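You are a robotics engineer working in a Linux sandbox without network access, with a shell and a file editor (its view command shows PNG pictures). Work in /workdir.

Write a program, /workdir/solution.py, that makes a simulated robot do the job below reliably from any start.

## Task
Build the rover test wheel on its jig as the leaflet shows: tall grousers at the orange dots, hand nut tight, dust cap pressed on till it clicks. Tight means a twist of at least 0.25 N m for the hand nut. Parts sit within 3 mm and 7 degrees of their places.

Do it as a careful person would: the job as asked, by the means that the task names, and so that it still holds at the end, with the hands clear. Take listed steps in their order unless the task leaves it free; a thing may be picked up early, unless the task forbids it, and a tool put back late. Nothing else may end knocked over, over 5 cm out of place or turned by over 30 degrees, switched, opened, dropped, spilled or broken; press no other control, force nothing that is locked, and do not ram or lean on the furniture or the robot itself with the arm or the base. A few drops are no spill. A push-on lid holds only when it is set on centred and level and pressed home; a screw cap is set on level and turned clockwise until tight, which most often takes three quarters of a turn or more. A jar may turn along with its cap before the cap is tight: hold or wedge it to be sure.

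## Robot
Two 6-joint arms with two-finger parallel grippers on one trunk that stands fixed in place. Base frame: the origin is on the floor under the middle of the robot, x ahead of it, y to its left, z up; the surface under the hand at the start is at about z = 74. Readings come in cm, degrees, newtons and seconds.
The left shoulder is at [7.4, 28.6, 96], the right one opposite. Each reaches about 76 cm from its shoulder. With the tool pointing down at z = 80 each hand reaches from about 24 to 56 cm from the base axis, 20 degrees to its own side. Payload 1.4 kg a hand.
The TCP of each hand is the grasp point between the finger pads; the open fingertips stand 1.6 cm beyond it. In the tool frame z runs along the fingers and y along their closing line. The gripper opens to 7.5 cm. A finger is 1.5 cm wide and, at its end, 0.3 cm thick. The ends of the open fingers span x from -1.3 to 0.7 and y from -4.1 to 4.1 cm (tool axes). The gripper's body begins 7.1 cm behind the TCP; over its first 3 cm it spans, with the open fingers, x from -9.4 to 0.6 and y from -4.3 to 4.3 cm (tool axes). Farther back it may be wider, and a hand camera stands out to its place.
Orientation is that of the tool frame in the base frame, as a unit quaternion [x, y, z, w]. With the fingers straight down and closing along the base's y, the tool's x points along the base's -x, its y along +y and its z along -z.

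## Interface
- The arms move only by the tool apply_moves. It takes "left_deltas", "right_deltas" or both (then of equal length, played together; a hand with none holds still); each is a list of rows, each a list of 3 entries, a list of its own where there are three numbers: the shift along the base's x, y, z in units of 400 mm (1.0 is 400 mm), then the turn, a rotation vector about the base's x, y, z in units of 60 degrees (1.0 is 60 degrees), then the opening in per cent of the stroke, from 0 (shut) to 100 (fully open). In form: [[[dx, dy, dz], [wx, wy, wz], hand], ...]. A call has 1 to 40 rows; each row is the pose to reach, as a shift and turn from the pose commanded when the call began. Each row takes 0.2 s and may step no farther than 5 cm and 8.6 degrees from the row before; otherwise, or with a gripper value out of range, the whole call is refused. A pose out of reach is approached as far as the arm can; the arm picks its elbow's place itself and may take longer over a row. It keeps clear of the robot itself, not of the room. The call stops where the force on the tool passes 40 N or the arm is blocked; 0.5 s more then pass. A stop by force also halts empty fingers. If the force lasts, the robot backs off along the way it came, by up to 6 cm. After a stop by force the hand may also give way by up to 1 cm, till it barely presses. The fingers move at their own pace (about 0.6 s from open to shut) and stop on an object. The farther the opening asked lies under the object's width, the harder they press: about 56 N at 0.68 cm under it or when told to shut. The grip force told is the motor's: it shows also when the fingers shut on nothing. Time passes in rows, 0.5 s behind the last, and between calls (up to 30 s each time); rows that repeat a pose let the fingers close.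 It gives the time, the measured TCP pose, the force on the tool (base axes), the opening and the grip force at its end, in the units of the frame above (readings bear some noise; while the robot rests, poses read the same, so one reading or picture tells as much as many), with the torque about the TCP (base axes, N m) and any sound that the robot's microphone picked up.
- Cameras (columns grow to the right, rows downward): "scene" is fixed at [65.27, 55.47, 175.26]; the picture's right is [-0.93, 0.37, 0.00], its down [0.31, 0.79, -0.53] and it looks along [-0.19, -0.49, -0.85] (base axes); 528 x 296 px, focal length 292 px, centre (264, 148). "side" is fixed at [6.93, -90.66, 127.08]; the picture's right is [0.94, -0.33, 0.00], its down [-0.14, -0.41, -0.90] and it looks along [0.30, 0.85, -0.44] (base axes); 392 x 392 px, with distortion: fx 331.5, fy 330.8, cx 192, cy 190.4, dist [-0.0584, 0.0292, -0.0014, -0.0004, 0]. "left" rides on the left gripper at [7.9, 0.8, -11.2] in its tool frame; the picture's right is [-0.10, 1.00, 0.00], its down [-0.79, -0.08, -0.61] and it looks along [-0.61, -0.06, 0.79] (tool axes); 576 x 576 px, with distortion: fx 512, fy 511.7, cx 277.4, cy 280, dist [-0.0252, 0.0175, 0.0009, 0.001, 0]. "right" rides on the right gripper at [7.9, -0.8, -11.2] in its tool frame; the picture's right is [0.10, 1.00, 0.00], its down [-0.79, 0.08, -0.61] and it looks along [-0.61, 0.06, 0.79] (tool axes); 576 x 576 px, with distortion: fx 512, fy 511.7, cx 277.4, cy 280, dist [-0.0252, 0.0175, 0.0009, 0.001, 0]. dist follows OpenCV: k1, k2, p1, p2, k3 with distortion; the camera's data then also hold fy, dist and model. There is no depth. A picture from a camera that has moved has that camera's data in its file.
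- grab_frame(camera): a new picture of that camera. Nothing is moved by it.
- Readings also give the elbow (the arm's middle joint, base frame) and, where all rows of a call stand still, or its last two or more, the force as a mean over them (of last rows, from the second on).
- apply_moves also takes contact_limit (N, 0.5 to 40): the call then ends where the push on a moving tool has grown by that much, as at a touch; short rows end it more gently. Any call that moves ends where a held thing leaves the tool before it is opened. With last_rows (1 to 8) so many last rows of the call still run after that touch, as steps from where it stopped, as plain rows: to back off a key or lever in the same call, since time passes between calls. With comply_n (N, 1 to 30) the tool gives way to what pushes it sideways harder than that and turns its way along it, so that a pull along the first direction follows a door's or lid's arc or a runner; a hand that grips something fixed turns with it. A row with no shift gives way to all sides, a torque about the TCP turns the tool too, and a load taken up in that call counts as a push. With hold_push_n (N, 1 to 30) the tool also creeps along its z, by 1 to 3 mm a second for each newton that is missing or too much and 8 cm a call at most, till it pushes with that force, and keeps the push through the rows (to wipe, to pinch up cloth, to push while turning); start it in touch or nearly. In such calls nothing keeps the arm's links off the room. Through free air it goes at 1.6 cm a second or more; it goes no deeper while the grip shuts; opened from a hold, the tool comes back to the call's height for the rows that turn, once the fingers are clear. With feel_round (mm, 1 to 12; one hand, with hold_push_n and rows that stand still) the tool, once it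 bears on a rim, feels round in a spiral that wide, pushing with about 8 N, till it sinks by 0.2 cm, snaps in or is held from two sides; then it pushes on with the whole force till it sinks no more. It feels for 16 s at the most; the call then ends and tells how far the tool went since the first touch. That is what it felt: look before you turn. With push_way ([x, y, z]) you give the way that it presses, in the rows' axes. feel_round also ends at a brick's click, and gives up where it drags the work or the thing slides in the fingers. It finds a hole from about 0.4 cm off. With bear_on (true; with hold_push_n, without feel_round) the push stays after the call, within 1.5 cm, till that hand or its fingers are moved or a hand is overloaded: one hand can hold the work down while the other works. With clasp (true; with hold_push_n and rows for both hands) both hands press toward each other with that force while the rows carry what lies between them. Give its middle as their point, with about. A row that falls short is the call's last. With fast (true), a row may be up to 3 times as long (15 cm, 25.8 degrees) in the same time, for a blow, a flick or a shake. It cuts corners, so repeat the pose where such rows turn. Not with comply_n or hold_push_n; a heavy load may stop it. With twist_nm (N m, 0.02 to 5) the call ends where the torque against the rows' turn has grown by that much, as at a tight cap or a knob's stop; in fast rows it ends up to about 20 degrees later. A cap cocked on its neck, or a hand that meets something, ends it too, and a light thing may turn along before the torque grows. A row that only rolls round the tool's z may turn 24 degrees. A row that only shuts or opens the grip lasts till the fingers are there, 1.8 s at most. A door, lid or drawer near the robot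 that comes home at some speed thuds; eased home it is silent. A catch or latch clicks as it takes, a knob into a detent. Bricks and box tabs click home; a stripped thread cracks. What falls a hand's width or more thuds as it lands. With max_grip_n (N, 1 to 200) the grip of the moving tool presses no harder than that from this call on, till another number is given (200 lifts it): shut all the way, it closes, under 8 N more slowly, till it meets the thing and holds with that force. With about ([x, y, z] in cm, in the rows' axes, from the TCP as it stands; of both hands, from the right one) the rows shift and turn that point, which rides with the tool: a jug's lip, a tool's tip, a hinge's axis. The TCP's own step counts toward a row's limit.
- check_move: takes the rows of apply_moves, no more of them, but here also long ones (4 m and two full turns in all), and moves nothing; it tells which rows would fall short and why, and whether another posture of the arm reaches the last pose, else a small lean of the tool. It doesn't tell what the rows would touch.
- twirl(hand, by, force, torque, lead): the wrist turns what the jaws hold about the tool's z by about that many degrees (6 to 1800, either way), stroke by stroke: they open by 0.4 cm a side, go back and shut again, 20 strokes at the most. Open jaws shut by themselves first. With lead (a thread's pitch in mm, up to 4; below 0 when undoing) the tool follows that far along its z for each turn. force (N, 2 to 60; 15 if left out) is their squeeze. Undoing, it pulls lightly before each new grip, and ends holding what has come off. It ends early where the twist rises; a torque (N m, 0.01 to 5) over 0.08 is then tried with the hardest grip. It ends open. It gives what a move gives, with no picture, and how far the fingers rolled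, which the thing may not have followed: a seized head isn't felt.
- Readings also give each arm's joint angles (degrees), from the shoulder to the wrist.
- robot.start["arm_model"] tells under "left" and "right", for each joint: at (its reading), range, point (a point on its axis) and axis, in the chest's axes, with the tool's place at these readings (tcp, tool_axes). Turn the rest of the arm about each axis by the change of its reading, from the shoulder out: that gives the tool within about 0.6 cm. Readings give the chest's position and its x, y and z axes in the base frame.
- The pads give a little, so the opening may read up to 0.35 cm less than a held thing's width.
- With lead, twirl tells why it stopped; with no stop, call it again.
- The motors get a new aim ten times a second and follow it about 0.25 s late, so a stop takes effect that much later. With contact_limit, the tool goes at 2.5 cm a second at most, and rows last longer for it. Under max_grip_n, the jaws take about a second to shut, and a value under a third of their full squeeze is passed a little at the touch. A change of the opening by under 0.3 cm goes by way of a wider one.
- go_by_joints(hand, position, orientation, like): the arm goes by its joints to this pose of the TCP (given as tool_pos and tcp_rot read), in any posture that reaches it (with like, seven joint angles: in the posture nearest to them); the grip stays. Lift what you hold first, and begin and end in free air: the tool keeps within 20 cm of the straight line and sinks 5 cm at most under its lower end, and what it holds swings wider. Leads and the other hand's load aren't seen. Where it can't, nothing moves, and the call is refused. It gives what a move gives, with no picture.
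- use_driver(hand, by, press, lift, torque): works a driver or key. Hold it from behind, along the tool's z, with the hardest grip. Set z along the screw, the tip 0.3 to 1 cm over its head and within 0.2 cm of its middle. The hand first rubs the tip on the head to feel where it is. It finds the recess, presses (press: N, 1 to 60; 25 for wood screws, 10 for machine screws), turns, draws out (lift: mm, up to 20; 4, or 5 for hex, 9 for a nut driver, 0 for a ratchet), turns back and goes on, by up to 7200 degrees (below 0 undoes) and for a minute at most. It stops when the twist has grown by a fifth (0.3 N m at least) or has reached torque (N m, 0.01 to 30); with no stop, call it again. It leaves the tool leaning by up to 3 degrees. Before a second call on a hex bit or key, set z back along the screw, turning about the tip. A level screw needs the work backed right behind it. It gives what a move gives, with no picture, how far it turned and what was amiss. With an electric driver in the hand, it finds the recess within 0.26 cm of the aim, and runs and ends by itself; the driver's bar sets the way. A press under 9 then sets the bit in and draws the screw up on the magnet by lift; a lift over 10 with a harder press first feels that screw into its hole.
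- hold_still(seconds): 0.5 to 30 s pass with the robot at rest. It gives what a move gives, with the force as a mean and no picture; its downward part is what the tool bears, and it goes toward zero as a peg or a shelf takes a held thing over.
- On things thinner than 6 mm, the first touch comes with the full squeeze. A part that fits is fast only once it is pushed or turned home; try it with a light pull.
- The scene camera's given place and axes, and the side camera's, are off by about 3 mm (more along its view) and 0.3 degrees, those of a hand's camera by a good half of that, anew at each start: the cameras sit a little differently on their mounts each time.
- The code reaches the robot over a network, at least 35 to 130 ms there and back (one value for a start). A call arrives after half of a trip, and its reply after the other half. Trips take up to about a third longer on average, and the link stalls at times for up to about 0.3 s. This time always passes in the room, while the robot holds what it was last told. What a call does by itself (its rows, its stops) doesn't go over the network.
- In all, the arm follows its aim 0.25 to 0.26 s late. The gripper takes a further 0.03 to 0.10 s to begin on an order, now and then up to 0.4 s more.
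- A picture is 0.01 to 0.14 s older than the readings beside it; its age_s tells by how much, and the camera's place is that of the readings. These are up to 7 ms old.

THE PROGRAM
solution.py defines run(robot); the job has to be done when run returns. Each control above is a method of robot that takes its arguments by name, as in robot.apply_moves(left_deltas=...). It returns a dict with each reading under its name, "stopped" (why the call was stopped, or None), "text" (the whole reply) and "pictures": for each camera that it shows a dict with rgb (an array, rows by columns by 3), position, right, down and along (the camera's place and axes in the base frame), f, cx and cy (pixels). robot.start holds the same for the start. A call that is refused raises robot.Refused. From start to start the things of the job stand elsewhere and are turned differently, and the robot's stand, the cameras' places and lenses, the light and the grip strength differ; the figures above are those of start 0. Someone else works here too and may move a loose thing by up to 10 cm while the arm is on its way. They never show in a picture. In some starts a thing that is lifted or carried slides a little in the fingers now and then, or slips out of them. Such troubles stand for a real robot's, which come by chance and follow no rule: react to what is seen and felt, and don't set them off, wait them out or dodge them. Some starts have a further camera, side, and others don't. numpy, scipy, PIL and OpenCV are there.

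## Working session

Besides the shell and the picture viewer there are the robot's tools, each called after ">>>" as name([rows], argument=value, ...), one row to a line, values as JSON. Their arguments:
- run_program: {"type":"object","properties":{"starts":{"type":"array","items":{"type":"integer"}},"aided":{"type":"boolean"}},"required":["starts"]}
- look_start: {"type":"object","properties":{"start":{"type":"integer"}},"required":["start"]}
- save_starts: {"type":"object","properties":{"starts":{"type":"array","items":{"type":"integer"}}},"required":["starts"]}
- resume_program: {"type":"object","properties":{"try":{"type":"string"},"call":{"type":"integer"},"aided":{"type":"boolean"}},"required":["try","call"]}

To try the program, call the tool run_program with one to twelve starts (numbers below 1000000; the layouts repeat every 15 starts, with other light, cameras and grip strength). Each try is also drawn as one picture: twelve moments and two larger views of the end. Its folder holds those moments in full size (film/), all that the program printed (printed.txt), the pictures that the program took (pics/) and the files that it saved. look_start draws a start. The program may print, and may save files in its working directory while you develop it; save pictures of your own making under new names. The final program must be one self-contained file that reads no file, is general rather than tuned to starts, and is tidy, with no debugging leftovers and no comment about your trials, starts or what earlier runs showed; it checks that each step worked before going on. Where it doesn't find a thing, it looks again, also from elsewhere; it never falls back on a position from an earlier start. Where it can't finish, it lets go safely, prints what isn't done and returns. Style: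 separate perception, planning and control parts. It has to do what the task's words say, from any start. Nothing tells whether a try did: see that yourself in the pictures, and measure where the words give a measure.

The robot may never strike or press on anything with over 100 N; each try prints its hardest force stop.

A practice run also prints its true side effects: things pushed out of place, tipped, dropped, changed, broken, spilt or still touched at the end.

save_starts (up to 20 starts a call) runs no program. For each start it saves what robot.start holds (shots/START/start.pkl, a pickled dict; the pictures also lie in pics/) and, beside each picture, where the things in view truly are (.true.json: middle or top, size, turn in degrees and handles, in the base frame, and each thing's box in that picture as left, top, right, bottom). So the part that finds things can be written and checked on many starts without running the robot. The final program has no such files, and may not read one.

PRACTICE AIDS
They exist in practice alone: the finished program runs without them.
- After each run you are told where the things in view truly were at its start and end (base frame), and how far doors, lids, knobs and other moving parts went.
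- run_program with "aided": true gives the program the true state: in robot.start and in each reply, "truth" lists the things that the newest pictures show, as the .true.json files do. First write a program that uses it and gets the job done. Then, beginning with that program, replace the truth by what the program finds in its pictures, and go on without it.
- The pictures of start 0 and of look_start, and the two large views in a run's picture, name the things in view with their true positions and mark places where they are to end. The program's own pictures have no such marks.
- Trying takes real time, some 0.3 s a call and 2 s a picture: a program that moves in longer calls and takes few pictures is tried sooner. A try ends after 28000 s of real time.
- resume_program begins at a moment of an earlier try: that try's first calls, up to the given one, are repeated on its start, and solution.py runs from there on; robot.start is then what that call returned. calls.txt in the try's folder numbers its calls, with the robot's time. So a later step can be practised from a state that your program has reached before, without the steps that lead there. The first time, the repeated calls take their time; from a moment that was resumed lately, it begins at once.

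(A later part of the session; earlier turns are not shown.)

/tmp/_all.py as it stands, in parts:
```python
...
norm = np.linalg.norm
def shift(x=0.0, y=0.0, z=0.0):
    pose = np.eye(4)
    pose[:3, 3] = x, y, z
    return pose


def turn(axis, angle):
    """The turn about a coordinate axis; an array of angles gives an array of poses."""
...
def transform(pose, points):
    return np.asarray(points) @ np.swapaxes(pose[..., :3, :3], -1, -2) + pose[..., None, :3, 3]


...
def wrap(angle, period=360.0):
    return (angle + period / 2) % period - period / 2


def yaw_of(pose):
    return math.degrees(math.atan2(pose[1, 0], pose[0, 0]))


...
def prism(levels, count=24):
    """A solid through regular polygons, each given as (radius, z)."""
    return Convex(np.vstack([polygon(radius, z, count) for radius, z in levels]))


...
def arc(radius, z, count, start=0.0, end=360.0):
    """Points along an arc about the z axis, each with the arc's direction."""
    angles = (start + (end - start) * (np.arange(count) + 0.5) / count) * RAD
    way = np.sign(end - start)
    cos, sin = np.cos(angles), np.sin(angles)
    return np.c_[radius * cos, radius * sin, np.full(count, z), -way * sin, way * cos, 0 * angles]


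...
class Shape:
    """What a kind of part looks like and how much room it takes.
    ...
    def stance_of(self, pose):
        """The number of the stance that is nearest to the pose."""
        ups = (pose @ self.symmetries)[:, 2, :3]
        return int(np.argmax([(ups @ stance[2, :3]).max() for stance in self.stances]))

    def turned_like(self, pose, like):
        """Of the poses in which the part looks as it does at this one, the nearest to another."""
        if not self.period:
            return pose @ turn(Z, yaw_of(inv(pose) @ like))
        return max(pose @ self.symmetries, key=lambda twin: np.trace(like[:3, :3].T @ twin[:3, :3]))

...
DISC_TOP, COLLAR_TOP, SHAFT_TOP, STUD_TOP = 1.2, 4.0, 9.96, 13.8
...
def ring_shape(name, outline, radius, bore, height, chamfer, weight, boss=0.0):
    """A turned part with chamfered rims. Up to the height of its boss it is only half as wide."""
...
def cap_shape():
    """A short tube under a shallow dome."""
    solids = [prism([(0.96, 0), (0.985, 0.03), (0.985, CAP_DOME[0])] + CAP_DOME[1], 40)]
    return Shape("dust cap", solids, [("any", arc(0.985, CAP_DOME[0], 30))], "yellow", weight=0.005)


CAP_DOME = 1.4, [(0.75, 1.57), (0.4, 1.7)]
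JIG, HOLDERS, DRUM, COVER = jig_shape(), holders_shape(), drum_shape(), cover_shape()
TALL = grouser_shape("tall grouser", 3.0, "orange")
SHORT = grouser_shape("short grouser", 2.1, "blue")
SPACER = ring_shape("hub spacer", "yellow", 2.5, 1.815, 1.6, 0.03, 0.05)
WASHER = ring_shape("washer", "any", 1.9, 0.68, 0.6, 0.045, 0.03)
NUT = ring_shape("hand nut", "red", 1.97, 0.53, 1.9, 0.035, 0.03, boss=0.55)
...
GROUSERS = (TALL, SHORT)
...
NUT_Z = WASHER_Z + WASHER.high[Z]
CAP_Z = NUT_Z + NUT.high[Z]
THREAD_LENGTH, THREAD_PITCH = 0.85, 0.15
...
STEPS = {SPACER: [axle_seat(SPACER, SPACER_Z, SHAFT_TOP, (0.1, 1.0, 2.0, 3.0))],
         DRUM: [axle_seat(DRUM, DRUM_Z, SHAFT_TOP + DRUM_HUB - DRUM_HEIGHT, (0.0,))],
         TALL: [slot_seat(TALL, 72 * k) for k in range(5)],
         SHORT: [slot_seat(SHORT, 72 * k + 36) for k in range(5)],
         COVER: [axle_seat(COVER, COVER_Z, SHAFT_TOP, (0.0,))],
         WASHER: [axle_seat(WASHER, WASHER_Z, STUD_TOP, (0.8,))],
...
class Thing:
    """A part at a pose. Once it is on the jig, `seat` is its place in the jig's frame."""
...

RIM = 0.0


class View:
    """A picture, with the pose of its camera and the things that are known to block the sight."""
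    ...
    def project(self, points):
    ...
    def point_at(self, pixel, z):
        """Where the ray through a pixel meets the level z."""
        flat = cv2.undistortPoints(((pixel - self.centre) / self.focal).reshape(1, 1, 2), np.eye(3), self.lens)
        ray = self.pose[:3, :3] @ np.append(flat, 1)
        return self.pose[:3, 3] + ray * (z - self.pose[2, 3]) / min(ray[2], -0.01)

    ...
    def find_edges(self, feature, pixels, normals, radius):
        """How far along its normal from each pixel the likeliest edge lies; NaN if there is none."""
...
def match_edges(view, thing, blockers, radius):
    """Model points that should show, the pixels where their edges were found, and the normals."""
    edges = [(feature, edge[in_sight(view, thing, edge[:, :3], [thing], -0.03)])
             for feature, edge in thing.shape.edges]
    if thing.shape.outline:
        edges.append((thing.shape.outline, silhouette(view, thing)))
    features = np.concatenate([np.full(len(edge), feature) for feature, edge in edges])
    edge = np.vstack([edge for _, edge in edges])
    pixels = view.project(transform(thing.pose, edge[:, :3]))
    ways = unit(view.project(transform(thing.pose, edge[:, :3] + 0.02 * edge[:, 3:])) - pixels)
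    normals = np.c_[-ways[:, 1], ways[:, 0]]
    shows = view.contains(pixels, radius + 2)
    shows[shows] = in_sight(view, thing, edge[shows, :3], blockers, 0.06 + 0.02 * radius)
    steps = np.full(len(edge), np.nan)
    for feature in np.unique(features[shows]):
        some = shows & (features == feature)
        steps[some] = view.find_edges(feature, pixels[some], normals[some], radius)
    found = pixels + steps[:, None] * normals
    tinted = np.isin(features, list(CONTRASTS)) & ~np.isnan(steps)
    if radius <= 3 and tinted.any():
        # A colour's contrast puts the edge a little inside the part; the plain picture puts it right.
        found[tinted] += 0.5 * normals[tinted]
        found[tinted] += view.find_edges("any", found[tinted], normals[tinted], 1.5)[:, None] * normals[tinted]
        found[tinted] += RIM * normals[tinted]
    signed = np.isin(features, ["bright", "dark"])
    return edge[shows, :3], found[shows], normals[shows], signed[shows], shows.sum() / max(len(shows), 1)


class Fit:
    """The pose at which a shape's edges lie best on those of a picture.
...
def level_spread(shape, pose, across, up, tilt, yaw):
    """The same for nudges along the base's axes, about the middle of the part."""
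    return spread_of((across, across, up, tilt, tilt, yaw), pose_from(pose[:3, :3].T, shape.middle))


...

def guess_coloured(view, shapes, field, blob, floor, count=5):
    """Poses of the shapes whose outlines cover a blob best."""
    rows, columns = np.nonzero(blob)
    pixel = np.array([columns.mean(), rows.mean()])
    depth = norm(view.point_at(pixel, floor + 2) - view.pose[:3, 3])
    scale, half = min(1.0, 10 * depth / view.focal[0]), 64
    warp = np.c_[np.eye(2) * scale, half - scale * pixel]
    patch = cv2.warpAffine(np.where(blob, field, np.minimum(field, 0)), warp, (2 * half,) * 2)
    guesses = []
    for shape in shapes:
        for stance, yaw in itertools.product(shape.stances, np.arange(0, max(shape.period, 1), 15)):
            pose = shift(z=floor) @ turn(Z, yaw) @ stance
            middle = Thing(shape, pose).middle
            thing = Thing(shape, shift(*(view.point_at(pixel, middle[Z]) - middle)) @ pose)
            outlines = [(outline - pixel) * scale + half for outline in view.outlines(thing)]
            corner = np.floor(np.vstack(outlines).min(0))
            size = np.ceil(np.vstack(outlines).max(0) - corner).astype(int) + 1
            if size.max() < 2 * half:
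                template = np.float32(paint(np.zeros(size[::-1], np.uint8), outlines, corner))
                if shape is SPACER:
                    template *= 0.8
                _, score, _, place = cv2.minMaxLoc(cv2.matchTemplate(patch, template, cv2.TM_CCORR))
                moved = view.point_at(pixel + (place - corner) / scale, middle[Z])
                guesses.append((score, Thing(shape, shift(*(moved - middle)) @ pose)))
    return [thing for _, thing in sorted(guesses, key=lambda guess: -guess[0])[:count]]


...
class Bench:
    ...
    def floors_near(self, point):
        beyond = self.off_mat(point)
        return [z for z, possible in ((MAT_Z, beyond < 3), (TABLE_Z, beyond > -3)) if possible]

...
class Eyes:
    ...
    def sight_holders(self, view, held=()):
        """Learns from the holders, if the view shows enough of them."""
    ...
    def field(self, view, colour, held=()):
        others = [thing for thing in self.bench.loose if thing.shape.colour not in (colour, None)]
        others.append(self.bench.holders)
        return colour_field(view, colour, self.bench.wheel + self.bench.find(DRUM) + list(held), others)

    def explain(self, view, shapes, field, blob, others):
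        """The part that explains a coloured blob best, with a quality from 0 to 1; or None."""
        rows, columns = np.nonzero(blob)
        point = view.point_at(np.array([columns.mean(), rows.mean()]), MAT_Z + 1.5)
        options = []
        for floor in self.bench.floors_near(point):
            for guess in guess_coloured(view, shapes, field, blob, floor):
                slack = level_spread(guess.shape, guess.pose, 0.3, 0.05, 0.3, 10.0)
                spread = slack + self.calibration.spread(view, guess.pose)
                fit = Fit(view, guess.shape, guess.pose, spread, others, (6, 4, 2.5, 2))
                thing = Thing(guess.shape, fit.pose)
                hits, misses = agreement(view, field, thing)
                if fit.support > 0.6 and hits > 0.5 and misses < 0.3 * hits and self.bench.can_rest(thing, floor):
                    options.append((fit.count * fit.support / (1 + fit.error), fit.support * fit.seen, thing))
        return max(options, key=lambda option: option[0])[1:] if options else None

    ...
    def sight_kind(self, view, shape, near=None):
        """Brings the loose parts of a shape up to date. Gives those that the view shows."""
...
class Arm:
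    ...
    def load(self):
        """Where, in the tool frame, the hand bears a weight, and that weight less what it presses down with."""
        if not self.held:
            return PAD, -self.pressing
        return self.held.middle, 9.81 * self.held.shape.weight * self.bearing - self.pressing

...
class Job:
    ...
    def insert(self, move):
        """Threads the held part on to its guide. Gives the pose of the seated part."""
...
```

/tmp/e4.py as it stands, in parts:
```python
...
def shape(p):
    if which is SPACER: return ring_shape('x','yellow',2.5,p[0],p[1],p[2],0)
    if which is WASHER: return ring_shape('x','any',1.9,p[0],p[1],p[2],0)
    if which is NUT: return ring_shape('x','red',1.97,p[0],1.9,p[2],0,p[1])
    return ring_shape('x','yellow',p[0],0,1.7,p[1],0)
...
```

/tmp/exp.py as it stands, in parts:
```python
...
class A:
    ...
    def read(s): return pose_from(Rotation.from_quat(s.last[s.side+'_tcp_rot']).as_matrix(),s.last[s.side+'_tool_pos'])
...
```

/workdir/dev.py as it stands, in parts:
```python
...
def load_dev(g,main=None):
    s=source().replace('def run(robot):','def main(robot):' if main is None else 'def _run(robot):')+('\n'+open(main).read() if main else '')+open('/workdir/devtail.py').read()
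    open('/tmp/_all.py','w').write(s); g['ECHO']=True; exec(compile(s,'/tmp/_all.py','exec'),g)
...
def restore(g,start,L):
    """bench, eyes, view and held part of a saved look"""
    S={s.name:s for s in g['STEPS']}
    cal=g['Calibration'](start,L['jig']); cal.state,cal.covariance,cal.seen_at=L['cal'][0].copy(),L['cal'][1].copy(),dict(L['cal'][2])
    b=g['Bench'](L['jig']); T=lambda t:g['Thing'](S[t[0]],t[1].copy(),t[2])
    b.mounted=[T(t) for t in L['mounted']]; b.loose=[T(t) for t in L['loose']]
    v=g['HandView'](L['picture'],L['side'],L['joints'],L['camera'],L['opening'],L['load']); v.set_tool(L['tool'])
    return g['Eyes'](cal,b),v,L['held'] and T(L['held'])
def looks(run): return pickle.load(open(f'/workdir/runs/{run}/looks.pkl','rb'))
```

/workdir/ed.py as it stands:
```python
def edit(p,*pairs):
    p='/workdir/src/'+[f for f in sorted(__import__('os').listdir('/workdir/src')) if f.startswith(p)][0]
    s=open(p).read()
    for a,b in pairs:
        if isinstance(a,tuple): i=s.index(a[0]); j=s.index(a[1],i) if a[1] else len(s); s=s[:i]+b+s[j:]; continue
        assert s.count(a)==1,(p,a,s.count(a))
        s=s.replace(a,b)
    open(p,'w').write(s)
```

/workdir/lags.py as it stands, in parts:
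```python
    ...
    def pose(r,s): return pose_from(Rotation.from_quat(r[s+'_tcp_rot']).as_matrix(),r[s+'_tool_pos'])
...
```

```bash
cd /workdir; sed -n '/^\[33[0-9] /,/^\[372 /p' runs/014_start2/notes.txt | grep -v holders | sed 's/ cpu[0-9]*//; s/  */ /g' | cut -c1-150; cat > calls.py <<'E'
import pickle,sys,numpy as np
st,L=pickle.load(open(f'/workdir/runs/{sys.argv[1]}/log.pkl','rb')); side=sys.argv[2]; what=sys.argv[5] if len(sys.argv)>5 else None
for k in range(int(sys.argv[3]),int(sys.argv[4])+1):
    n,kw,r=L[k-1]; T=[t for t in r.get('truth') or [] if what and what in t['name']]
    if n=='grab_frame': print(k,'look',[(t['centre'],t['yaw'],t['tilt']) for t in T]); continue
    rows=kw.get(side+'_deltas')
    if not rows: print(k,n,'other'); continue
    print(k,'t%.1f'%r['time'],len(rows),'rows w%.0f'%rows[-1][2],{a:b for a,b in kw.items() if 'deltas' not in a},r[side+'_tool_pos'],'F',r[side+'_ft_force'],'T',r[side+'_ft_torque'],'w',r[side+'_grip_width'],r[side+'_grip_force'],(r['stopped'] or '')[11:60])
E
python calls.py 014_start4 right 362 388 nut
```

```text
[330 t722] stroke 0.23 0.14 [ 0.31 -0.19 11.19] 27.40
[333 t732] stroke 0.18 0.09 [ 0.25 -0.15 11.11] 27.60
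[336 t743] stroke 0.12 0.13 [ 0.23 -0.15 11.11] 28.10
[339 t754] stroke 0.07 0.15 [ 0.25 -0.17 11.03] 23.70
[342 t769] stroke 0.01 0.24 [ 0.2 -0.14 10.89] 27.80
[345 t780] stroke 0.00 0.34 [-0.18 0.2 11.08] 25.90
[348 t792] STOP stopped in row 19 (right hand): the held thing left the tool; the commanded pose is now the measured one []
[350 t795] TROUBLE the right arm was stopped: stopped in row 19 (right hand): the held thing left the tool; the commanded pose is now the measured one
[352 t802] seated hand nut (0.9, 130.0, array([-0.04, -0.03, 0.01, 0.02, -0.09, 0.79]))
[352 t802] screw right 92.00 -40.00 127.50 0.01
[355 t808] STOP stopped in row 4 (right hand): the torque grew by the amount asked; the commanded pose is now the measured one []
[357 t810] twist 84.14 0.20 [0.08, 0.34, 0.3] 57.10
[358 t811] twist 82.38 0.76 [-0.06, 0.73, 0.83] 56.90
[361 t814] seated hand nut (0.86, 130.0, array([ 0.01, -0.07, 0.09, 0.16, -0.16, 1.16]))
[361 t814] STANDING 0.09
[361 t814] snap 361
[364 t824] pick left dust cap [51.69 16.63 75.63] change [-0.16 0.04 -0.2 0.27 0.2 0. ] cost 1.22 seat
[366 t828] miss [ 0.1 -0.03 0.08] width 1.89 1.99
[368 t829] held 0.75 44.00 [ 0.66 -0.05 -0.08 -0.04 3.69 0.02]
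[370 t834] held 0.73 45.00 [ 0.64 -0.05 -0.09 -0.02 -14.4 -0.05]
[370 t834] TRUE-mine [-1.11 0.05 0.31] z 90.40 tilt 4 cam [ 0.95 -0.07 -0.29]
[370 t834] err [ 0.74 -0.04 -0.23 -0.03 -14.39 -0.24] wheel cover
[370 t834] TROUBLE a pose is out of the left arm's reach
[373 t839] held 0.65 41.00 [ 0.23 0.01 -0.12 -0.13 -1.28 0.14]
[374 t843] set down [-0. -0. -0.26 -0.05 0.21 0.04]
[377 t846] snap 377
[379 t850] pick left dust cap [50.52 16.69 75.5 ] change [-1.16 -0.13 0.11 -0. -0.07 0. ] cost 2.07 seat
[381 t854] miss [0.08 0.03 0.1 ] width 1.89 1.99
[383 t856] held 0.84 47.00 [-0.27 -0.01 0.16 0.78 28.35 -0.74]
[385 t861] held 0.62 32.00 [ 0.37 -0.03 0.13 0.32 4.24 -0.26]
[385 t861] TRUE-mine [-0.91 0.03 -0.06] z 90.40 tilt 29 cam [ 0.96 -0.05 0.26]
[385 t861] err [ 0.4 0.01 0.11 0.57 4.18 -0.06] None
[387 t864] held 0.64 34.00 [ 0.05 0.01 0.02 0.75 -0.31 -0.12]
[387 t864] TRUE-mine [-0.91 0.01 -0.22] z 90.10 tilt 33 cam [ 0.94 -0.05 0.33]
[387 t864] err [ 0.11 -0. -0.03 0.72 -0.34 -0.44] None
[388 t867] err [-0.02 0.03 -0. -0.16 -0.03 -0.01] None
[389 t868] lower -0.10 [ 0.22 0.1 0.95 0.48 -1.06 -0.24]
[390 t874] FEEL (0.25, 0.5) [ 0.45 0. 0.91 0.88 -1.47 -0.47]
[391 t880] FEEL (0.5, 0.8) [ 0.37 -0.05 0.95 0.66 -1.59 -0.59]
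[394 t883] held 0.69 37.00 [-0.11 0.01 -0.05 0.42 -1.9 0.09]
[394 t883] TRUE-mine [-0.86 -0.03 -0.09] z 90.20 tilt 33 cam [ 0.95 -0.04 0.32]
[394 t883] err [-0.18 0.19 -0.06 0.54 -1.86 0.29] None
[396 t886] held 0.70 38.00 [ 0.07 0. 0.03 0.06 1.57 -0.09]
[396 t886] TRUE-mine [-0.84 -0. -0.11] z 90.30 tilt 31 cam [ 0.95 -0.04 0.3 ]
[396 t886] err [ 0.1 -0.05 0.06 0.08 1.4 -0.09] None
[397 t889] err [-0. 0.04 -0.04 -0.1 -0.12 -0.07] None
[398 t891] lower -0.10 [ 0.28 0.07 0.88 0.58 -1.41 -0.41]
[399 t897] FEEL (0.25, 0.5) [ 0.4 -0.02 0.88 0.54 -1.33 -0.45]
[400 t903] FEEL (0.5, 0.8) [ 0.4 -0.03 0.89 0.54 -1.23 -0.7 ]
[403 t906] held 0.66 35.00 [ 0.07 -0.02 0.03 -0.68 0.71 0.04]
[403 t906] TRUE-mine [-1. 0. -0.2] z 90.30 tilt 32 cam [ 0.95 -0.03 0.32]
[403 t906] err [ 0.1 0.04 0.15 -0.61 0.85 0.24] None
[405 t909] held 0.60 28.00 [-0.13 0.01 -0.05 0.46 -3.15 0.09]
[405 t909] TRUE-mine [-0.88 0.05 -0.14] z 89.90 tilt 33 cam [ 0.94 -0.04 0.33]
[405 t909] err [-0.11 -0.04 -0.31 0.16 -2.94 -0.02] None
[406 t912] err [-0.04 0.02 0.11 0.3 -0.12 0.07] None
[407 t914] lower -0.10 [ 0.25 0.08 0.88 0.67 -1.02 -0.18]
[408 t920] FEEL (0.25, 0.5) [ 0.37 0.02 0.83 0.7 -1.36 -0.62]
[409 t926] FEEL (0.5, 0.8) [ 0.43 0.02 0.74 0.35 -1.27 -0.68]
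[411 t928] press 6 False [ 0.28 -0.49 13.41] 1.49 [-3.5, 1.1, 5.8]
[412 t928] TRUE-mine [-0.47 0.77 -0.26] z 89.00 tilt 31 cam [ 0.43 -0.85 0.3 ]
[413 t930] STOP stopped in row 3 (left hand): the arm was blocked; the commanded pose is now the measured one []
[413 t930] press 10 False [ 0.17 -0.51 13.2 ] 1.04 [0.6, 0.4, 2.6]
[414 t930] TRUE-mine [-0.37 0.8 -0.15] z 88.90 tilt 31 cam [ 0.43 -0.85 0.3 ]
[415 t932] STOP stopped in row 8 (left hand): the arm was blocked; the commanded pose is now the measured one []
[415 t932] press 14 False [ 0.14 -0.51 13.17] 1.43 [1.0, -0.3, 1.2]
[416 t932] TRUE-mine [-0.34 0.79 -0.12] z 88.90 tilt 31 cam [ 0.42 -0.86 0.3 ]
[417 t936] STOP stopped in row 10 (left hand): the arm was blocked; the commanded pose is now the measured one []
[417 t936] press 18 False [ 0.01 -0.61 13.15] 2.27 [-0.7, 0.4, 1.5]
[418 t936] TRUE-mine [-0.13 0.88 -0.1 ] z 88.90 tilt 31 cam [ 0.42 -0.86 0.3 ]
[419 t939] STOP stopped in row 12 (left hand): the arm was blocked; the commanded pose is now the measured one []
[419 t939] press 22 False [-0.02 -0.64 13.06] 3.26 [-4.2, 2.2, 3.4]
[420 t939] TRUE-mine [-0.12 0.91 -0.01] z 88.90 tilt 31 cam [ 0.41 -0.86 0.3 ]
[421 t943] STOP stopped in row 13 (left hand): the arm was blocked; the commanded pose is now the measured one []
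[421 t943] press 26 False [-0.05 -0.7 13.04] 5.49 [-10.1, 6.5, 4.9]
[422 t943] TRUE-mine [-0.13 0.96 0.01] z 88.90 tilt 31 cam [ 0.4 -0.87 0.29]
[423 t946] STOP stopped in row 14 (left hand): the arm was blocked; the commanded pose is now the measured one []
[423 t946] press 30 False [-0.07 -0.66 13.02] 8.59 [-7.0, 3.9, 6.4]
[424 t946] TRUE-mine [-0.05 0.91 0.04] z 88.90 tilt 31 cam [ 0.39 -0.88 0.28]
[425 t949] STOP stopped in row 14 (left hand): the arm was blocked; the commanded pose is now the measured one []
[425 t949] press 34 False [-0.12 -0.72 13.09] 11.23 [-6.8, 4.1, 2.7]
[426 t949] TRUE-mine [-0.04 0.96 -0.02] z 88.90 tilt 31 cam [ 0.38 -0.88 0.27]
[427 t950] TROUBLE the dust cap does not click
[430 t956] held 0.53 28.00 [-0.04 -0. 0.01 -0.86 9.02 -0.12]
[431 t958] STOP stopped in row 4 (left hand): the force on the tool passed its limit at 47 N (the readings are from after the stop); the commanded pos
[431 t958] Traceback (most recent call last):
 File "solution.py", line 2240, in install
 self.mount(move)
 ~~~~~~~~~~^^^^^^
 File "solution.py", line 2148, in mount
 self.click_home(arm)
 ~~~~~~~~~~~~~~~^^^^^
 File "solution.py", line 2126, in click_home
 raise Trouble("the dust cap does not click")
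<run_path>.Trouble: the dust cap does not click

During handling of the above exception, another exception occurred:

Traceback (most recent call last):
 File "solution.py", line 2332, in run
 try: main(logged)
 ~~~~^^^^^^^^
 File "solution.py", line 2264, in main
 job.install(shape)
 ~~~~~~~~~~~^^^^^^^
 File "solution.py", line 2248, in install
 self.recover(move)
 ~~~~~~~~~~~~^^^^^^
 File "solution.py", line 2057, in recover
 self.set_down(arm, move.grip, move.origin)
 ~~~~~~~~~~~~~^^^^^^^^^^^^^^^^^^^^^^^^^^^^^
 File "solution.py", line 2040, in set_down
 arm.go(arm.reachable(hover), onward=arm.straight(hover, rest, 0.5), trust=0.0)
 ~~~~~~^^^^^^^^^^^^^^^^^^^^^^^^^^^^^^^^^^^^^^^^^^^^^^^^^^^^^^^^^^^^^^^^^^^^^^^^
 File "solution.py", line 1827, in go
 self.follow(rows + list(onward), opening, trust)
 ~~~~~~~~~~~^^^^^^^^^^^^^^^^^^^^^^^^^^^^^^^^^^^^^
 File "solution.py", line 1815, in follow
 raise Stopped(f"the {self.side} arm was stopped: {stopped}")
<run_path>.Stopped: the left arm was stopped: stopped in row 4 (left hand): the force on the tool passed its limit at 47 N (the readings are from afte

362 t787.2 1 rows w0 {'max_grip_n': 27} [45.64, -1.79, 88.23] F [-3.9, -2.1, -0.1] T [0.07, -0.21, -0.05] w 3.89 23.2 
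363 t792.3 20 rows w0 {'twist_nm': 0.25} [45.4, -1.3, 88.3] F [-8.7, -9.1, 0.2] T [0.4, -0.16, 0.15] w 3.86 26.3 
364 t797.3 22 rows w72 {} [45.59, -1.73, 88.17] F [1.3, 0.4, 0.3] T [-0.03, -0.06, -0.07] w 5.45 0.0 
365 t798.8 1 rows w0 {'max_grip_n': 27} [45.63, -1.71, 88.09] F [3.4, 1.9, 0.4] T [-0.07, 0.27, 0.06] w 3.83 25.5 
366 t804.7 20 rows w0 {'twist_nm': 0.25} [45.4, -1.31, 88.25] F [-1.4, -2.8, 0.9] T [0.22, -0.04, 0.2] w 3.86 25.9 
367 t809.7 22 rows w72 {} [45.61, -1.89, 88.02] F [0.1, 1.6, 0.1] T [-0.05, -0.05, -0.05] w 5.45 0.2 
368 t811.2 1 rows w0 {'max_grip_n': 27} [45.68, -1.79, 88.01] F [4.2, 2.7, 2.2] T [-0.17, 0.36, 0.07] w 3.86 26.6 
369 t814.9 20 rows w0 {'twist_nm': 0.25} [47.64, -0.8, 89.0] F [5.6, 3.7, -0.2] T [-0.06, 0.0, -0.1] w 0.0 41.2 row 16 (right hand): the held thing left the tool
370 t815.9 2 rows w72 {} [47.48, -0.82, 89.0] F [-1.8, -0.9, 0.0] T [-0.02, -0.02, -0.05] w 5.39 0.0 
371 t817.0 3 rows w72 {} [47.02, -0.74, 92.81] F [-6.6, -6.0, -4.1] T [0.06, -0.09, 0.04] w 5.39 0.1 
372 t822.4 21 rows w72 {} [45.53, -1.85, 91.96] F [1.7, 0.4, 0.6] T [0.0, 0.03, 0.01] w 5.39 0.2 
373 look [([45.5, -1.8, 86.7], -84.0, 0)]
374 t825.9 12 rows w72 {} [45.63, -1.68, 87.97] F [2.7, 0.1, -0.2] T [-0.03, 0.0, 0.02] w 5.39 0.1 
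375 t827.3 1 rows w0 {'max_grip_n': 27} [45.54, -1.69, 87.76] F [-2.4, -1.5, -0.3] T [0.12, -0.12, 0.01] w 3.86 23.6 
376 t832.4 20 rows w0 {'twist_nm': 0.25} [45.33, -1.3, 87.92] F [-0.9, -2.2, 0.6] T [0.02, 0.03, 0.36] w 3.89 25.2 
377 t837.3 22 rows w72 {} [45.49, -2.0, 87.72] F [-6.2, -3.1, -0.7] T [-0.06, -0.12, -0.07] w 5.39 0.1 
378 t838.7 1 rows w0 {'max_grip_n': 27} [45.67, -1.88, 87.81] F [-10.6, -6.5, -0.7] T [0.08, -0.4, -0.14] w 3.83 26.7 
379 t842.0 20 rows w0 {'twist_nm': 0.25} [47.78, -0.53, 88.6] F [-5.3, -3.8, -1.7] T [-0.04, -0.09, -0.07] w 0.0 0.0 row 13 (right hand): the held thing left the tool
380 t843.0 2 rows w72 {} [47.47, -0.49, 88.6] F [-1.3, -1.4, 0.1] T [0.07, -0.05, -0.01] w 5.37 0.0 
381 t844.1 3 rows w72 {} [47.03, -0.45, 92.4] F [-0.6, -1.1, -3.5] T [0.06, -0.11, 0.03] w 5.37 0.1 
382 t849.5 20 rows w72 {} [45.43, -1.64, 91.73] F [2.0, 0.7, 0.7] T [-0.03, -0.01, 0.0] w 5.37 0.0 
383 look [([45.5, -1.8, 86.7], -87.0, 0)]
384 t853.2 12 rows w72 {} [45.56, -1.75, 88.18] F [3.7, 1.8, 1.4] T [-0.15, 0.01, 0.01] w 5.37 0.0 
385 t854.8 1 rows w0 {'max_grip_n': 27} [45.53, -1.73, 88.08] F [-3.3, -2.5, -0.6] T [-0.02, 0.13, 0.0] w 3.83 23.3 
386 t859.1 20 rows w0 {'twist_nm': 0.25} [47.87, -1.55, 88.72] F [-4.5, -5.0, -1.2] T [0.01, 0.0, 0.0] w 0.29 0.3 row 17 (right hand): the held thing left the tool
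387 t860.6 2 rows w72 {} [47.5, -1.46, 88.78] F [-2.1, -0.6, 0.3] T [0.02, 0.0, 0.0] w 5.42 0.1 
388 t861.7 3 rows w72 {} [46.83, -1.33, 92.53] F [-6.2, -7.1, -4.2] T [0.03, -0.03, 0.06] w 5.42 0.1 
```

```bash
cd /workdir; ls -l --time-style=full-iso runs/014_start*/film.png runs/014_start*/log.pkl | awk '{print $7,$9}'; du -sh runs/014_start4; df -h /workdir | tail -1; sed -n '/^\[159 /,/^\[173 /p' runs/014_start4/notes.txt | grep -v holders | sed 's/ cpu[0-9]*//; s/  */ /g' | cut -c1-150; grep -h 'cpu' runs/014_start4/notes.txt | tail -1 | cut -c1-40
```

```text
00:00:00.000000000 runs/014_start0/film.png
07:33:25.206133936 runs/014_start0/log.pkl
00:00:00.000000000 runs/014_start1/film.png
07:33:13.266134473 runs/014_start1/log.pkl
00:00:00.000000000 runs/014_start2/film.png
07:48:39.774092864 runs/014_start2/log.pkl
00:00:00.000000000 runs/014_start4/film.png
07:53:49.226078967 runs/014_start4/log.pkl
226M	runs/014_start4
/dev/vda        252G  2.7G   79G   4% /
[159 t334] pick left short grouser [28.01 -5.35 77.75] change [-0.15 -0.11 0. 0.09 0.33 -0.35] cost 0.73 seat
[161 t339] miss [ 0.04 0. -0.12] width 2.00 2.10
[163 t340] held 0.93 93.00 [ 0.01 -0.29 0.13 -4.98 -0.35 0.24]
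[163 t340] TROUBLE a pose is out of the left arm's reach
[166 t345] held 0.91 91.00 [ 0. 0.04 0.04 -0.22 0.23 -0.06]
[167 t348] set down [ 0.11 0.02 0.03 -0.23 0.08 -0.11]
[170 t352] snap 170
[552 t1101 cpu94] Traceback (most recent
```

```bash
cd /workdir; cat > /tmp/t2.py <<'E'
import sys; sys.path.insert(0,'/workdir')
import dev,warnings,time; warnings.simplefilter('ignore')
dev.load_dev(globals())
st,LL=dev.looks('014_start1')
for k in (234,245,248):
    L=[L for L in LL if L['k']==k][0]; e,v,h=dev.restore(globals(),st,L)
    f=e.field(v,'blue'); n,lab=cv2.connectedComponents(np.uint8(f>0)); p=v.project(np.array([[41.5,-27.6,77.]]))[0].astype(int); blob=lab==lab[p[1],p[0]]
    t0=time.time(); G=guess_coloured(v,(SHORT,),f,blob,75.,count=24); print(k,blob.sum(),time.time()-t0); out=[]
    for g in G:
        spread=level_spread(g.shape,g.pose,0.3,0.05,0.3,10.0)+e.calibration.spread(v,g.pose)
        fit=Fit(v,g.shape,g.pose,spread,[e.bench.holders],(8,6,4,2.5,2))
        out.append('%d:%d>%d %.2f'%(g.shape.stance_of(g.pose),yaw_of(g.pose),yaw_of(fit.pose),fit.support))
    print(' | '.join(out),time.time()-t0); print(np.sqrt(np.diag(e.calibration.spread(v,g.pose))))
E
python /tmp/t2.py
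```

```text
234 10313 0.047873497009277344
0:180>167 0.78 | 0:45>45 0.79 | 0:29>35 0.80 | 0:0>3 0.78 | 0:-135>-132 0.79 | 0:-165>-175 0.78 | 0:165>167 0.77 | 0:59>48 0.79 | 0:-14>0 0.79 | 0:14>1 0.84 | 0:-120>-133 0.77 | 0:-150>-133 0.77 | 0:-30>-1 0.79 | 0:150>166 0.79 | 0:-105>-130 0.79 | 0:75>48 0.78 | 0:-90>-97 0.45 | 0:-45>-37 0.48 | 0:135>136 0.51 | 0:90>80 0.50 | 0:-75>-72 0.54 | 0:-59>-58 0.48 | 0:119>111 0.46 | 0:105>96 0.66 0.7670793533325195
[0.16 0.28 0.19 0.23 0.28 0.31]
245 10840 0.047281503677368164
0:14>-2 0.78 | 0:-165>-167 0.75 | 0:-150>-161 0.75 | 0:75>66 0.74 | 0:59>64 0.74 | 0:29>20 0.81 | 0:-120>-134 0.84 | 0:180>-170 0.75 | 0:-105>-93 0.77 | 0:45>20 0.81 | 0:0>-2 0.80 | 0:-135>-136 0.81 | 0:-90>-91 0.79 | 0:90>89 0.81 | 0:-14>-5 0.74 | 0:165>168 0.78 | 0:-75>-91 0.80 | 0:105>90 0.79 | 0:-30>-27 0.50 | 0:-59>-60 0.51 | 0:150>149 0.51 | 0:-45>-41 0.53 | 0:119>119 0.27 | 0:135>130 0.46 0.7785639762878418
[0.15 0.29 0.18 0.23 0.28 0.31]
248 11588 0.04508256912231445
0:90>85 0.46 | 0:-135>-139 0.60 | 0:-150>-141 0.44 | 0:75>81 0.73 | 0:-90>-97 0.40 | 0:29>37 0.76 | 0:45>35 0.78 | 0:-105>-97 0.41 | 0:-120>-136 0.40 | 0:-75>-94 0.72 | 0:105>98 0.40 | 0:59>73 0.42 | 0:14>28 0.39 | 0:-165>-143 0.53 | 0:-59>-67 0.50 | 0:119>111 0.42 | 0:0>7 0.43 | 0:180>-178 0.45 | 0:-14>-13 0.07 | 0:-45>-46 0.45 | 0:-30>-33 0.13 | 0:135>132 0.40 | 0:165>167 0.14 | 0:150>144 0.46 0.7014706134796143
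[0.17 0.27 0.18 0.28 0.24 0.3 ]
```

```bash
cd /workdir; sed -i 's/0.3,0.05,0.3,10.0/0.4,0.4,0.3,10.0/; s/(8,6,4,2.5,2)/(14,10,7,4,2.5,2)/; s/count=24/count=12/; s/%.2f.%(g.shape.stance_of(g.pose),yaw_of(g.pose),yaw_of(fit.pose),fit.support)/%.2f z%.1f'"'"'%(g.shape.stance_of(g.pose),yaw_of(g.pose),yaw_of(fit.pose),fit.support,fit.pose[2,3])/' /tmp/t2.py; python /tmp/t2.py; grep -E '^\[(1[0-9]|2[0-9]|3[0-9]|2[3-5][0-9]) .*holders' runs/014_start1/notes.txt | sed 's/ cpu[0-9]*//; s/  */ /g'
```

```text
234 10313 0.04730629920959473
0:180>162 0.82 z78.1 | 0:45>27 0.85 z78.2 | 0:29>26 0.85 z78.2 | 0:0>9 0.87 z78.2 | 0:-135>-131 0.77 z78.1 | 0:-165>-164 0.82 z78.1 | 0:165>162 0.81 z78.1 | 0:59>47 0.77 z78.1 | 0:-14>-6 0.75 z78.1 | 0:14>9 0.86 z78.2 | 0:-120>-131 0.77 z78.1 | 0:-150>-145 0.82 z78.1 0.4821956157684326
[0.29 0.14 0.18 0.29 0.21 0.31]
245 10840 0.04611492156982422
0:14>-5 0.78 z78.0 | 0:-165>-176 0.75 z78.1 | 0:-150>-142 0.47 z78.1 | 0:75>90 0.79 z77.9 | 0:59>52 0.72 z78.1 | 0:29>53 0.72 z78.0 | 0:-120>-136 0.79 z77.9 | 0:180>165 0.76 z78.1 | 0:-105>-90 0.76 z78.1 | 0:45>49 0.73 z78.2 | 0:0>-6 0.78 z78.0 | 0:-135>-135 0.78 z77.9 0.49069905281066895
[0.28 0.15 0.18 0.28 0.23 0.31]
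248 11588 0.04445958137512207
0:90>84 0.44 z78.3 | 0:-135>-137 0.79 z78.1 | 0:-150>-145 0.47 z78.3 | 0:75>75 0.79 z78.1 | 0:-90>-97 0.33 z78.2 | 0:29>26 0.91 z78.2 | 0:45>44 0.80 z78.2 | 0:-105>-89 0.43 z78.3 | 0:-120>-142 0.46 z78.3 | 0:-75>-90 0.77 z78.3 | 0:105>76 0.50 z78.3 | 0:59>71 0.44 z78.3 0.4938316345214844
[0.28 0.17 0.19 0.24 0.28 0.3 ]
[11 t23] holders 0.86 181.00 [-0.01 0.03 0.02 0.03 -0. 0.04]
[13 t28] holders 0.00 0.00 [ 0. 0. 0. 0. 0. -0.]
[15 t32] holders 0.00 0.00 [ 0. 0. 0. 0. 0. -0.]
[17 t37] holders 0.81 146.00 [-0.01 0. 0.01 -0.01 -0.04 0.1 ]
[20 t46] holders 0.00 0.00 [0. 0. 0. 0. 0. 0.]
[22 t50] holders 0.88 96.00 [-0.01 0. -0.01 0.02 -0.01 0.01]
[24 t54] holders 0.70 132.00 [ 0.01 0.01 -0.03 0.07 -0.03 0.01]
[26 t59] holders 0.00 0.00 [ 0. -0. 0. 0. 0. 0.]
[28 t63] holders 0.94 186.00 [ 0. 0.02 0.02 0. -0.02 -0.08]
[30 t68] holders 0.00 0.00 [ 0. -0. 0. 0. 0. -0.]
[32 t72] holders 0.00 0.00 [ 0. -0. 0. 0. 0. -0.]
[34 t77] holders 0.84 145.00 [-0.02 0.04 -0.02 0. -0.03 -0.1 ]
[36 t98] holders 0.00 0.00 [ 0. -0. 0. 0. 0. 0.]
[234 t476] holders 0.00 0.00 [ 0. 0. 0. 0. 0. -0.]
[238 t488] holders 1.00 32.00 [ 0.13 0.16 0.13 0.15 -0.11 0.08]
[242 t499] holders 0.30 10.00 [ 0.04 0.09 0.03 0.03 -0.04 0.09]
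[245 t504] holders 0.00 0.00 [ 0. 0. 0. 0. 0. -0.]
[248 t509] holders 0.00 0.00 [ 0.01 -0.16 0. -0.19 -0.04 -0.07]
[252 t521] holders 0.00 0.00 [ 0. 0. 0. 0. 0. -0.]
```

```bash
cd /workdir; python - <<'E'
from ed import edit
edit('c',('ring_shape("hub spacer", "yellow", 2.5,','ring_shape("hub spacer", "yellow", 2.47,'),
 ('''CAP_DOME = 1.4, [(0.75, 1.57), (0.4, 1.7)]\n''',''),
 ('''    solids = [prism([(0.96, 0), (0.985, 0.03), (0.985, CAP_DOME[0])] + CAP_DOME[1], 40)]
    return Shape("dust cap", solids, [("any", arc(0.985, CAP_DOME[0], 30))], "yellow", weight=0.005)''',
 '''    radius, eaves = 0.98, 1.4
    solids = [prism([(radius - 0.03, 0), (radius, 0.03), (radius, eaves), (0.75, 1.57), (0.4, 1.7)], 40)]
    return Shape("dust cap", solids, [("any", arc(radius, eaves, 30))], "yellow", weight=0.005)'''),
 ('CAP_Z = NUT_Z + NUT.high[Z]','CAP_Z = STUD_TOP - 0.9'))
edit('d',('RIM = 0.0\n\n\n',''),
('''        found[tinted] += view.find_edges("any", found[tinted], normals[tinted], 1.5)[:, None] * normals[tinted]
        found[tinted] += RIM * normals[tinted]
''','''        found[tinted] += (view.find_edges("any", found[tinted], normals[tinted], 1.5) + 0.25)[:, None] * normals[tinted]
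'''),
('''def guess_coloured(view, shapes, field, blob, floor, count=5):
    """Poses of the shapes whose outlines cover a blob best."""''','''def guess_coloured(view, shapes, field, blob, floors, count):
    """Poses of the shapes, at rest on any of the floors, whose outlines cover a blob best."""'''),
('view.point_at(pixel, floor + 2)','view.point_at(pixel, floors[0] + 2)'),
('''        for stance, yaw in itertools.product(shape.stances, np.arange(0, max(shape.period, 1), 15)):
''','''        for floor, stance, yaw in itertools.product(floors, shape.stances, np.arange(0, max(shape.period, 1), 15)):
'''))
edit('e',(('''        options = []
        for floor in self.bench.floors_near(point):''','''                thing = Thing(guess.shape, fit.pose)'''),
'''        # From close by, a part's size in the picture tells its height better than the arm's readings do.
        close = blob.sum() > 2500
        lifts, count = (np.array([0, -0.5, 0.5, 1.0]), 10) if close else (np.zeros(1), 5)
        blockers = [thing for thing in self.bench.things if thing.seat is not None or thing.shape not in shapes]
        options = []
        for floor in self.bench.floors_near(point):
            for guess in guess_coloured(view, shapes, field, blob, floor + lifts, count):
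                slack = level_spread(guess.shape, guess.pose, 0.3, 0.2 if close else 0.05, 0.3, 10.0)
                spread = slack + self.calibration.spread(view, guess.pose)
                fit = Fit(view, guess.shape, guess.pose, spread, [*others, *blockers, self.bench.holders],
                          (8, 6, 4, 2.5, 2)[not close:])
'''))
E
cat > regress.py <<'E'
# regress.py RUN... : loose coloured parts at the looks before picks, against the truth
import dev,sys,warnings,time,re; warnings.simplefilter('ignore')
dev.load_dev(globals()); note=lambda *a:None; S={s.name:s for s in STEPS}; E=[]; t0=time.time(); n=0
for run in sys.argv[1:]:
    st,LL=dev.looks(run); txt=open(f'runs/{run}/notes.txt').read()
    ks={int(m[0]):m[1] for m in re.findall(r'\[(\d+) [^\]]*\] (?:pick \w+|TROUBLE the) (\w+ \w+) (?:\[|is not)',txt)}
    for L in LL:
        sh=S.get(ks.get(L['k']))
        if not sh or not sh.colour or not L['truth']: continue
        e,v,h=dev.restore(globals(),st,L); e.sight_holders(v); found=e.sight_kind(v,sh); n+=1
        j=L['jig'][:3,3]; hub=np.array([min((45.5,50.5,55.5),key=lambda x:abs(x-j[0])),min((-6.8,-1.8,3.2,8.2),key=lambda y:abs(y-j[1])),75])
        J=e.bench.jig.pose@shift(*-hub); T=[t for t in L['truth'] if t['name']==sh.name and t['centre'][2]<79]
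        aim=transform(v.tool,[(0,0,6)])[0]; t=min(T,key=lambda t:norm(transform(J,[t['centre']])[0]-aim)); c=transform(J,[t['centre']])[0]
        f=min(found,key=lambda f:norm(f.middle-c),default=None)
        if f is None or norm(f.middle-c)>2.5: print(run,L['k'],sh.name,'MISSED'); continue
        dy=wrap(yaw_of(f.shape.turned_like(f.pose,turn(Z,t['yaw'])))-t['yaw']) if sh in GROUSERS and c[2]>77 else 0
        E.append([*(f.middle-c),dy])
        if abs(dy)>4 or norm(f.middle-c)>0.7: print(run,L['k'],L['side'],sh.name,f.middle-c,round(dy))
        for f in found:
            if min(norm(transform(J,[t['centre']])[0]-f.middle) for t in L['truth'] if t['name']==f.shape.name)>2.5 if any(t['name']==f.shape.name for t in L['truth']) else True: print(run,L['k'],'FALSE',f.shape.name,f.middle)
E=np.array(E); print(n,'median abs',np.median(abs(E),0),'rms',np.sqrt((E**2).mean(0)),(time.time()-t0)/n)
E
python regress.py 014_start0 014_start1 & python regress.py 014_start2 014_start4; wait
```

```text
33 median abs [0.07 0.09 0.1  0.49] rms [0.15 0.18 0.2  0.88] 0.7806043697125984
014_start0 190 left short grouser [-0.34 -0.67  0.4 ] 0
014_start0 245 right short grouser [-0.11  0.34 -0.33] 7
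014_start0 250 right short grouser [-0.1   0.29 -0.29] 6
014_start0 255 right short grouser [-0.09  0.19 -0.14] 5
014_start0 260 right short grouser [-0.11  0.32 -0.3 ] 6
014_start0 265 right short grouser [-0.11  0.36 -0.33] 6
014_start1 92 left tall grouser [-0.18  0.74 -0.39] 2
014_start1 242 left short grouser [-0.07 -0.63  0.42] 4
31 median abs [0.11 0.19 0.29 1.93] rms [0.15 0.3  0.29 3.01] 1.1174622658760316
```

```bash
cd /workdir; python - <<'E'
from ed import edit
edit('e',(('''        # From close by, a part's size''','''                thing = Thing(guess.shape, fit.pose)'''),
'''        # From close by, a part's size in the picture may tell its height better than the arm's readings do.
        close = blob.sum() > 2500
        doubt = 5 if close else 1
        sigma = math.sqrt(doubt * self.calibration.spread(view, shift(*point))[Z, Z])
        lifts, count = (sigma * np.array([0, -1, 1, -2, 2]), 10) if close and sigma > 0.2 else (np.zeros(1), 5)
        blockers = [thing for thing in self.bench.things if thing.seat is not None or thing.shape not in shapes]
        options = []
        for floor in self.bench.floors_near(point):
            for guess in guess_coloured(view, shapes, field, blob, floor + lifts, count):
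                slack = level_spread(guess.shape, guess.pose, 0.3, 0.05, 0.3, 10.0)
                spread = slack + doubt * self.calibration.spread(view, guess.pose)
                fit = Fit(view, guess.shape, guess.pose, spread, [*others, *blockers, self.bench.holders],
                          (8, 6, 4, 2.5, 2) if close else (6, 4, 2.5, 2))
'''))
E
python regress.py 014_start0 014_start1 & python regress.py 014_start2 014_start4; wait
```

```text
33 median abs [0.06 0.07 0.07 0.14] rms [0.15 0.17 0.21 0.79] 0.5138192682555227
014_start0 190 left short grouser [-0.34 -0.54  0.51] 0
014_start0 245 right short grouser [-0.07  0.11 -0.09] 5
014_start0 250 right short grouser [-0.05  0.05 -0.05] -173
014_start0 255 right short grouser [-0.08  0.15 -0.09] 5
014_start0 260 right short grouser [-0.08  0.1  -0.08] 5
014_start0 265 right short grouser [-0.07  0.12 -0.09] 5
014_start1 92 left tall grouser [-0.18  0.66 -0.23] 2
014_start1 234 left short grouser [-0.05 -0.65  0.38] -14
014_start1 242 left short grouser [-0.08 -0.6   0.43] 3
31 median abs [0.08 0.12 0.09 1.82] rms [ 0.15  0.28  0.25 31.2 ] 0.6745797357251567
```

```bash
cd /workdir; cat runs/014*/notes.txt | grep -E ' lower | FEEL' | sed 's/^[^]]*\] *//; s/[][]/ /g; s/(0.25, 0.5)/a/; s/(0.5, 0.8)/b/' | awk '{k=$1" "$2; a[k]=a[k]" "$5} END{for(k in a) print k":"a[k]}' | sort; python - <<'E'
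import pickle
st,L=pickle.load(open('/workdir/runs/014_start4/log.pkl','rb'))
r=L[419][2]; print([k for k in r]); print(r['text'][-300:]); print({k:r[k] for k in r if 'hear' in k or 'sound' in k})
E
```

```text
FEEL a: 0.02 0.04 0.92 1.1 0.93 0.23 0.23 0.91 0.88 0.83 0.18
FEEL b: 0.92 1.13 0.95 0.95 0.89 0.74
lower -0.10: 0.95 0.88 0.88 0.81 0.75 0.46 0.36
lower -0.40: 0.35 0.3 0.36 0.35 0.33 0.4
lower 0.16: 0.23 0.22
lower 0.80: -0.1 0.1
lower 1.00: 0.25 0.27 0.3 0.16
lower 1.05: 0.05 0.03
lower 1.80: 0.07 -0.
lower 2.16: -0.23 0.16
lower 2.40: 0.48 0.08 0.09 0.14 0.13 0. 0.14 0.01 0.15 0.06 0.2 0.1 0.34 0.15 -0.01 0.19 2.51 0.17 -0.3 0.02 0.16 0.37 0.06 0.13 0.03 0.21 0.7 -0.18 0.09 0.33 -0.11 -0.11 0.36 0.31 0.09 -0.01 0.06 0.06 0.
lower 3.16: 0.07 0.08 0.04 0.1
lower 4.40: 0.33 0.02 0.06 0.16 0.22 0.11 0.05 0.93 -0.02 0.9 0.27 0.12 0.08 1.07 -0.18 0.09 -0.13 -0.13 0.86 0.68 0.24 0.21 -0.13 0.23 0.28 0.93 0.9 0.13 0.14 0.37 -0.04 0.21 -0.35 -0.07 0.2 0.23 0.13 -0.01 -0.2 0.05
lower 4.76: 0.12 1.1 0.21 0.15
lower 5.16: 0.04 0.08 0.04 0.13
lower 6.76: -0.07 0.15 -0.08 0.24
['stopped', 'text', 'time', 'left_tool_pos', 'left_tcp_rot', 'left_ft_force', 'left_ft_torque', 'left_grip_width', 'left_grip_force', 'left_joint angles', 'left_elbow', 'right_tool_pos', 'right_tcp_rot', 'right_ft_force', 'right_ft_torque', 'right_grip_width', 'right_grip_force', 'right_joint angles', 'right_elbow', "left joints allow a turn about the tool's z of", 'chest position', 'chest axes', 'heard', 'truth', 'pictures']
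right_grip_force: 0.0
right_joint angles: [-20.1, 1.7, 0.0, 87.5, 75.8, 89.4, -0.6]
right_elbow: [8.6, -31.02, 122.38]
left joints allow a turn about the tool's z of: [140.0, -90.0]
chest position: [-0.0, 0.01, 96.01]
chest axes: [[1.0, 0.0, 0.0001], [0.0, 1.0, 0.0], [-0.0001, 0.0, 1.0]]
heard: snap
{'heard': 'snap'}
```

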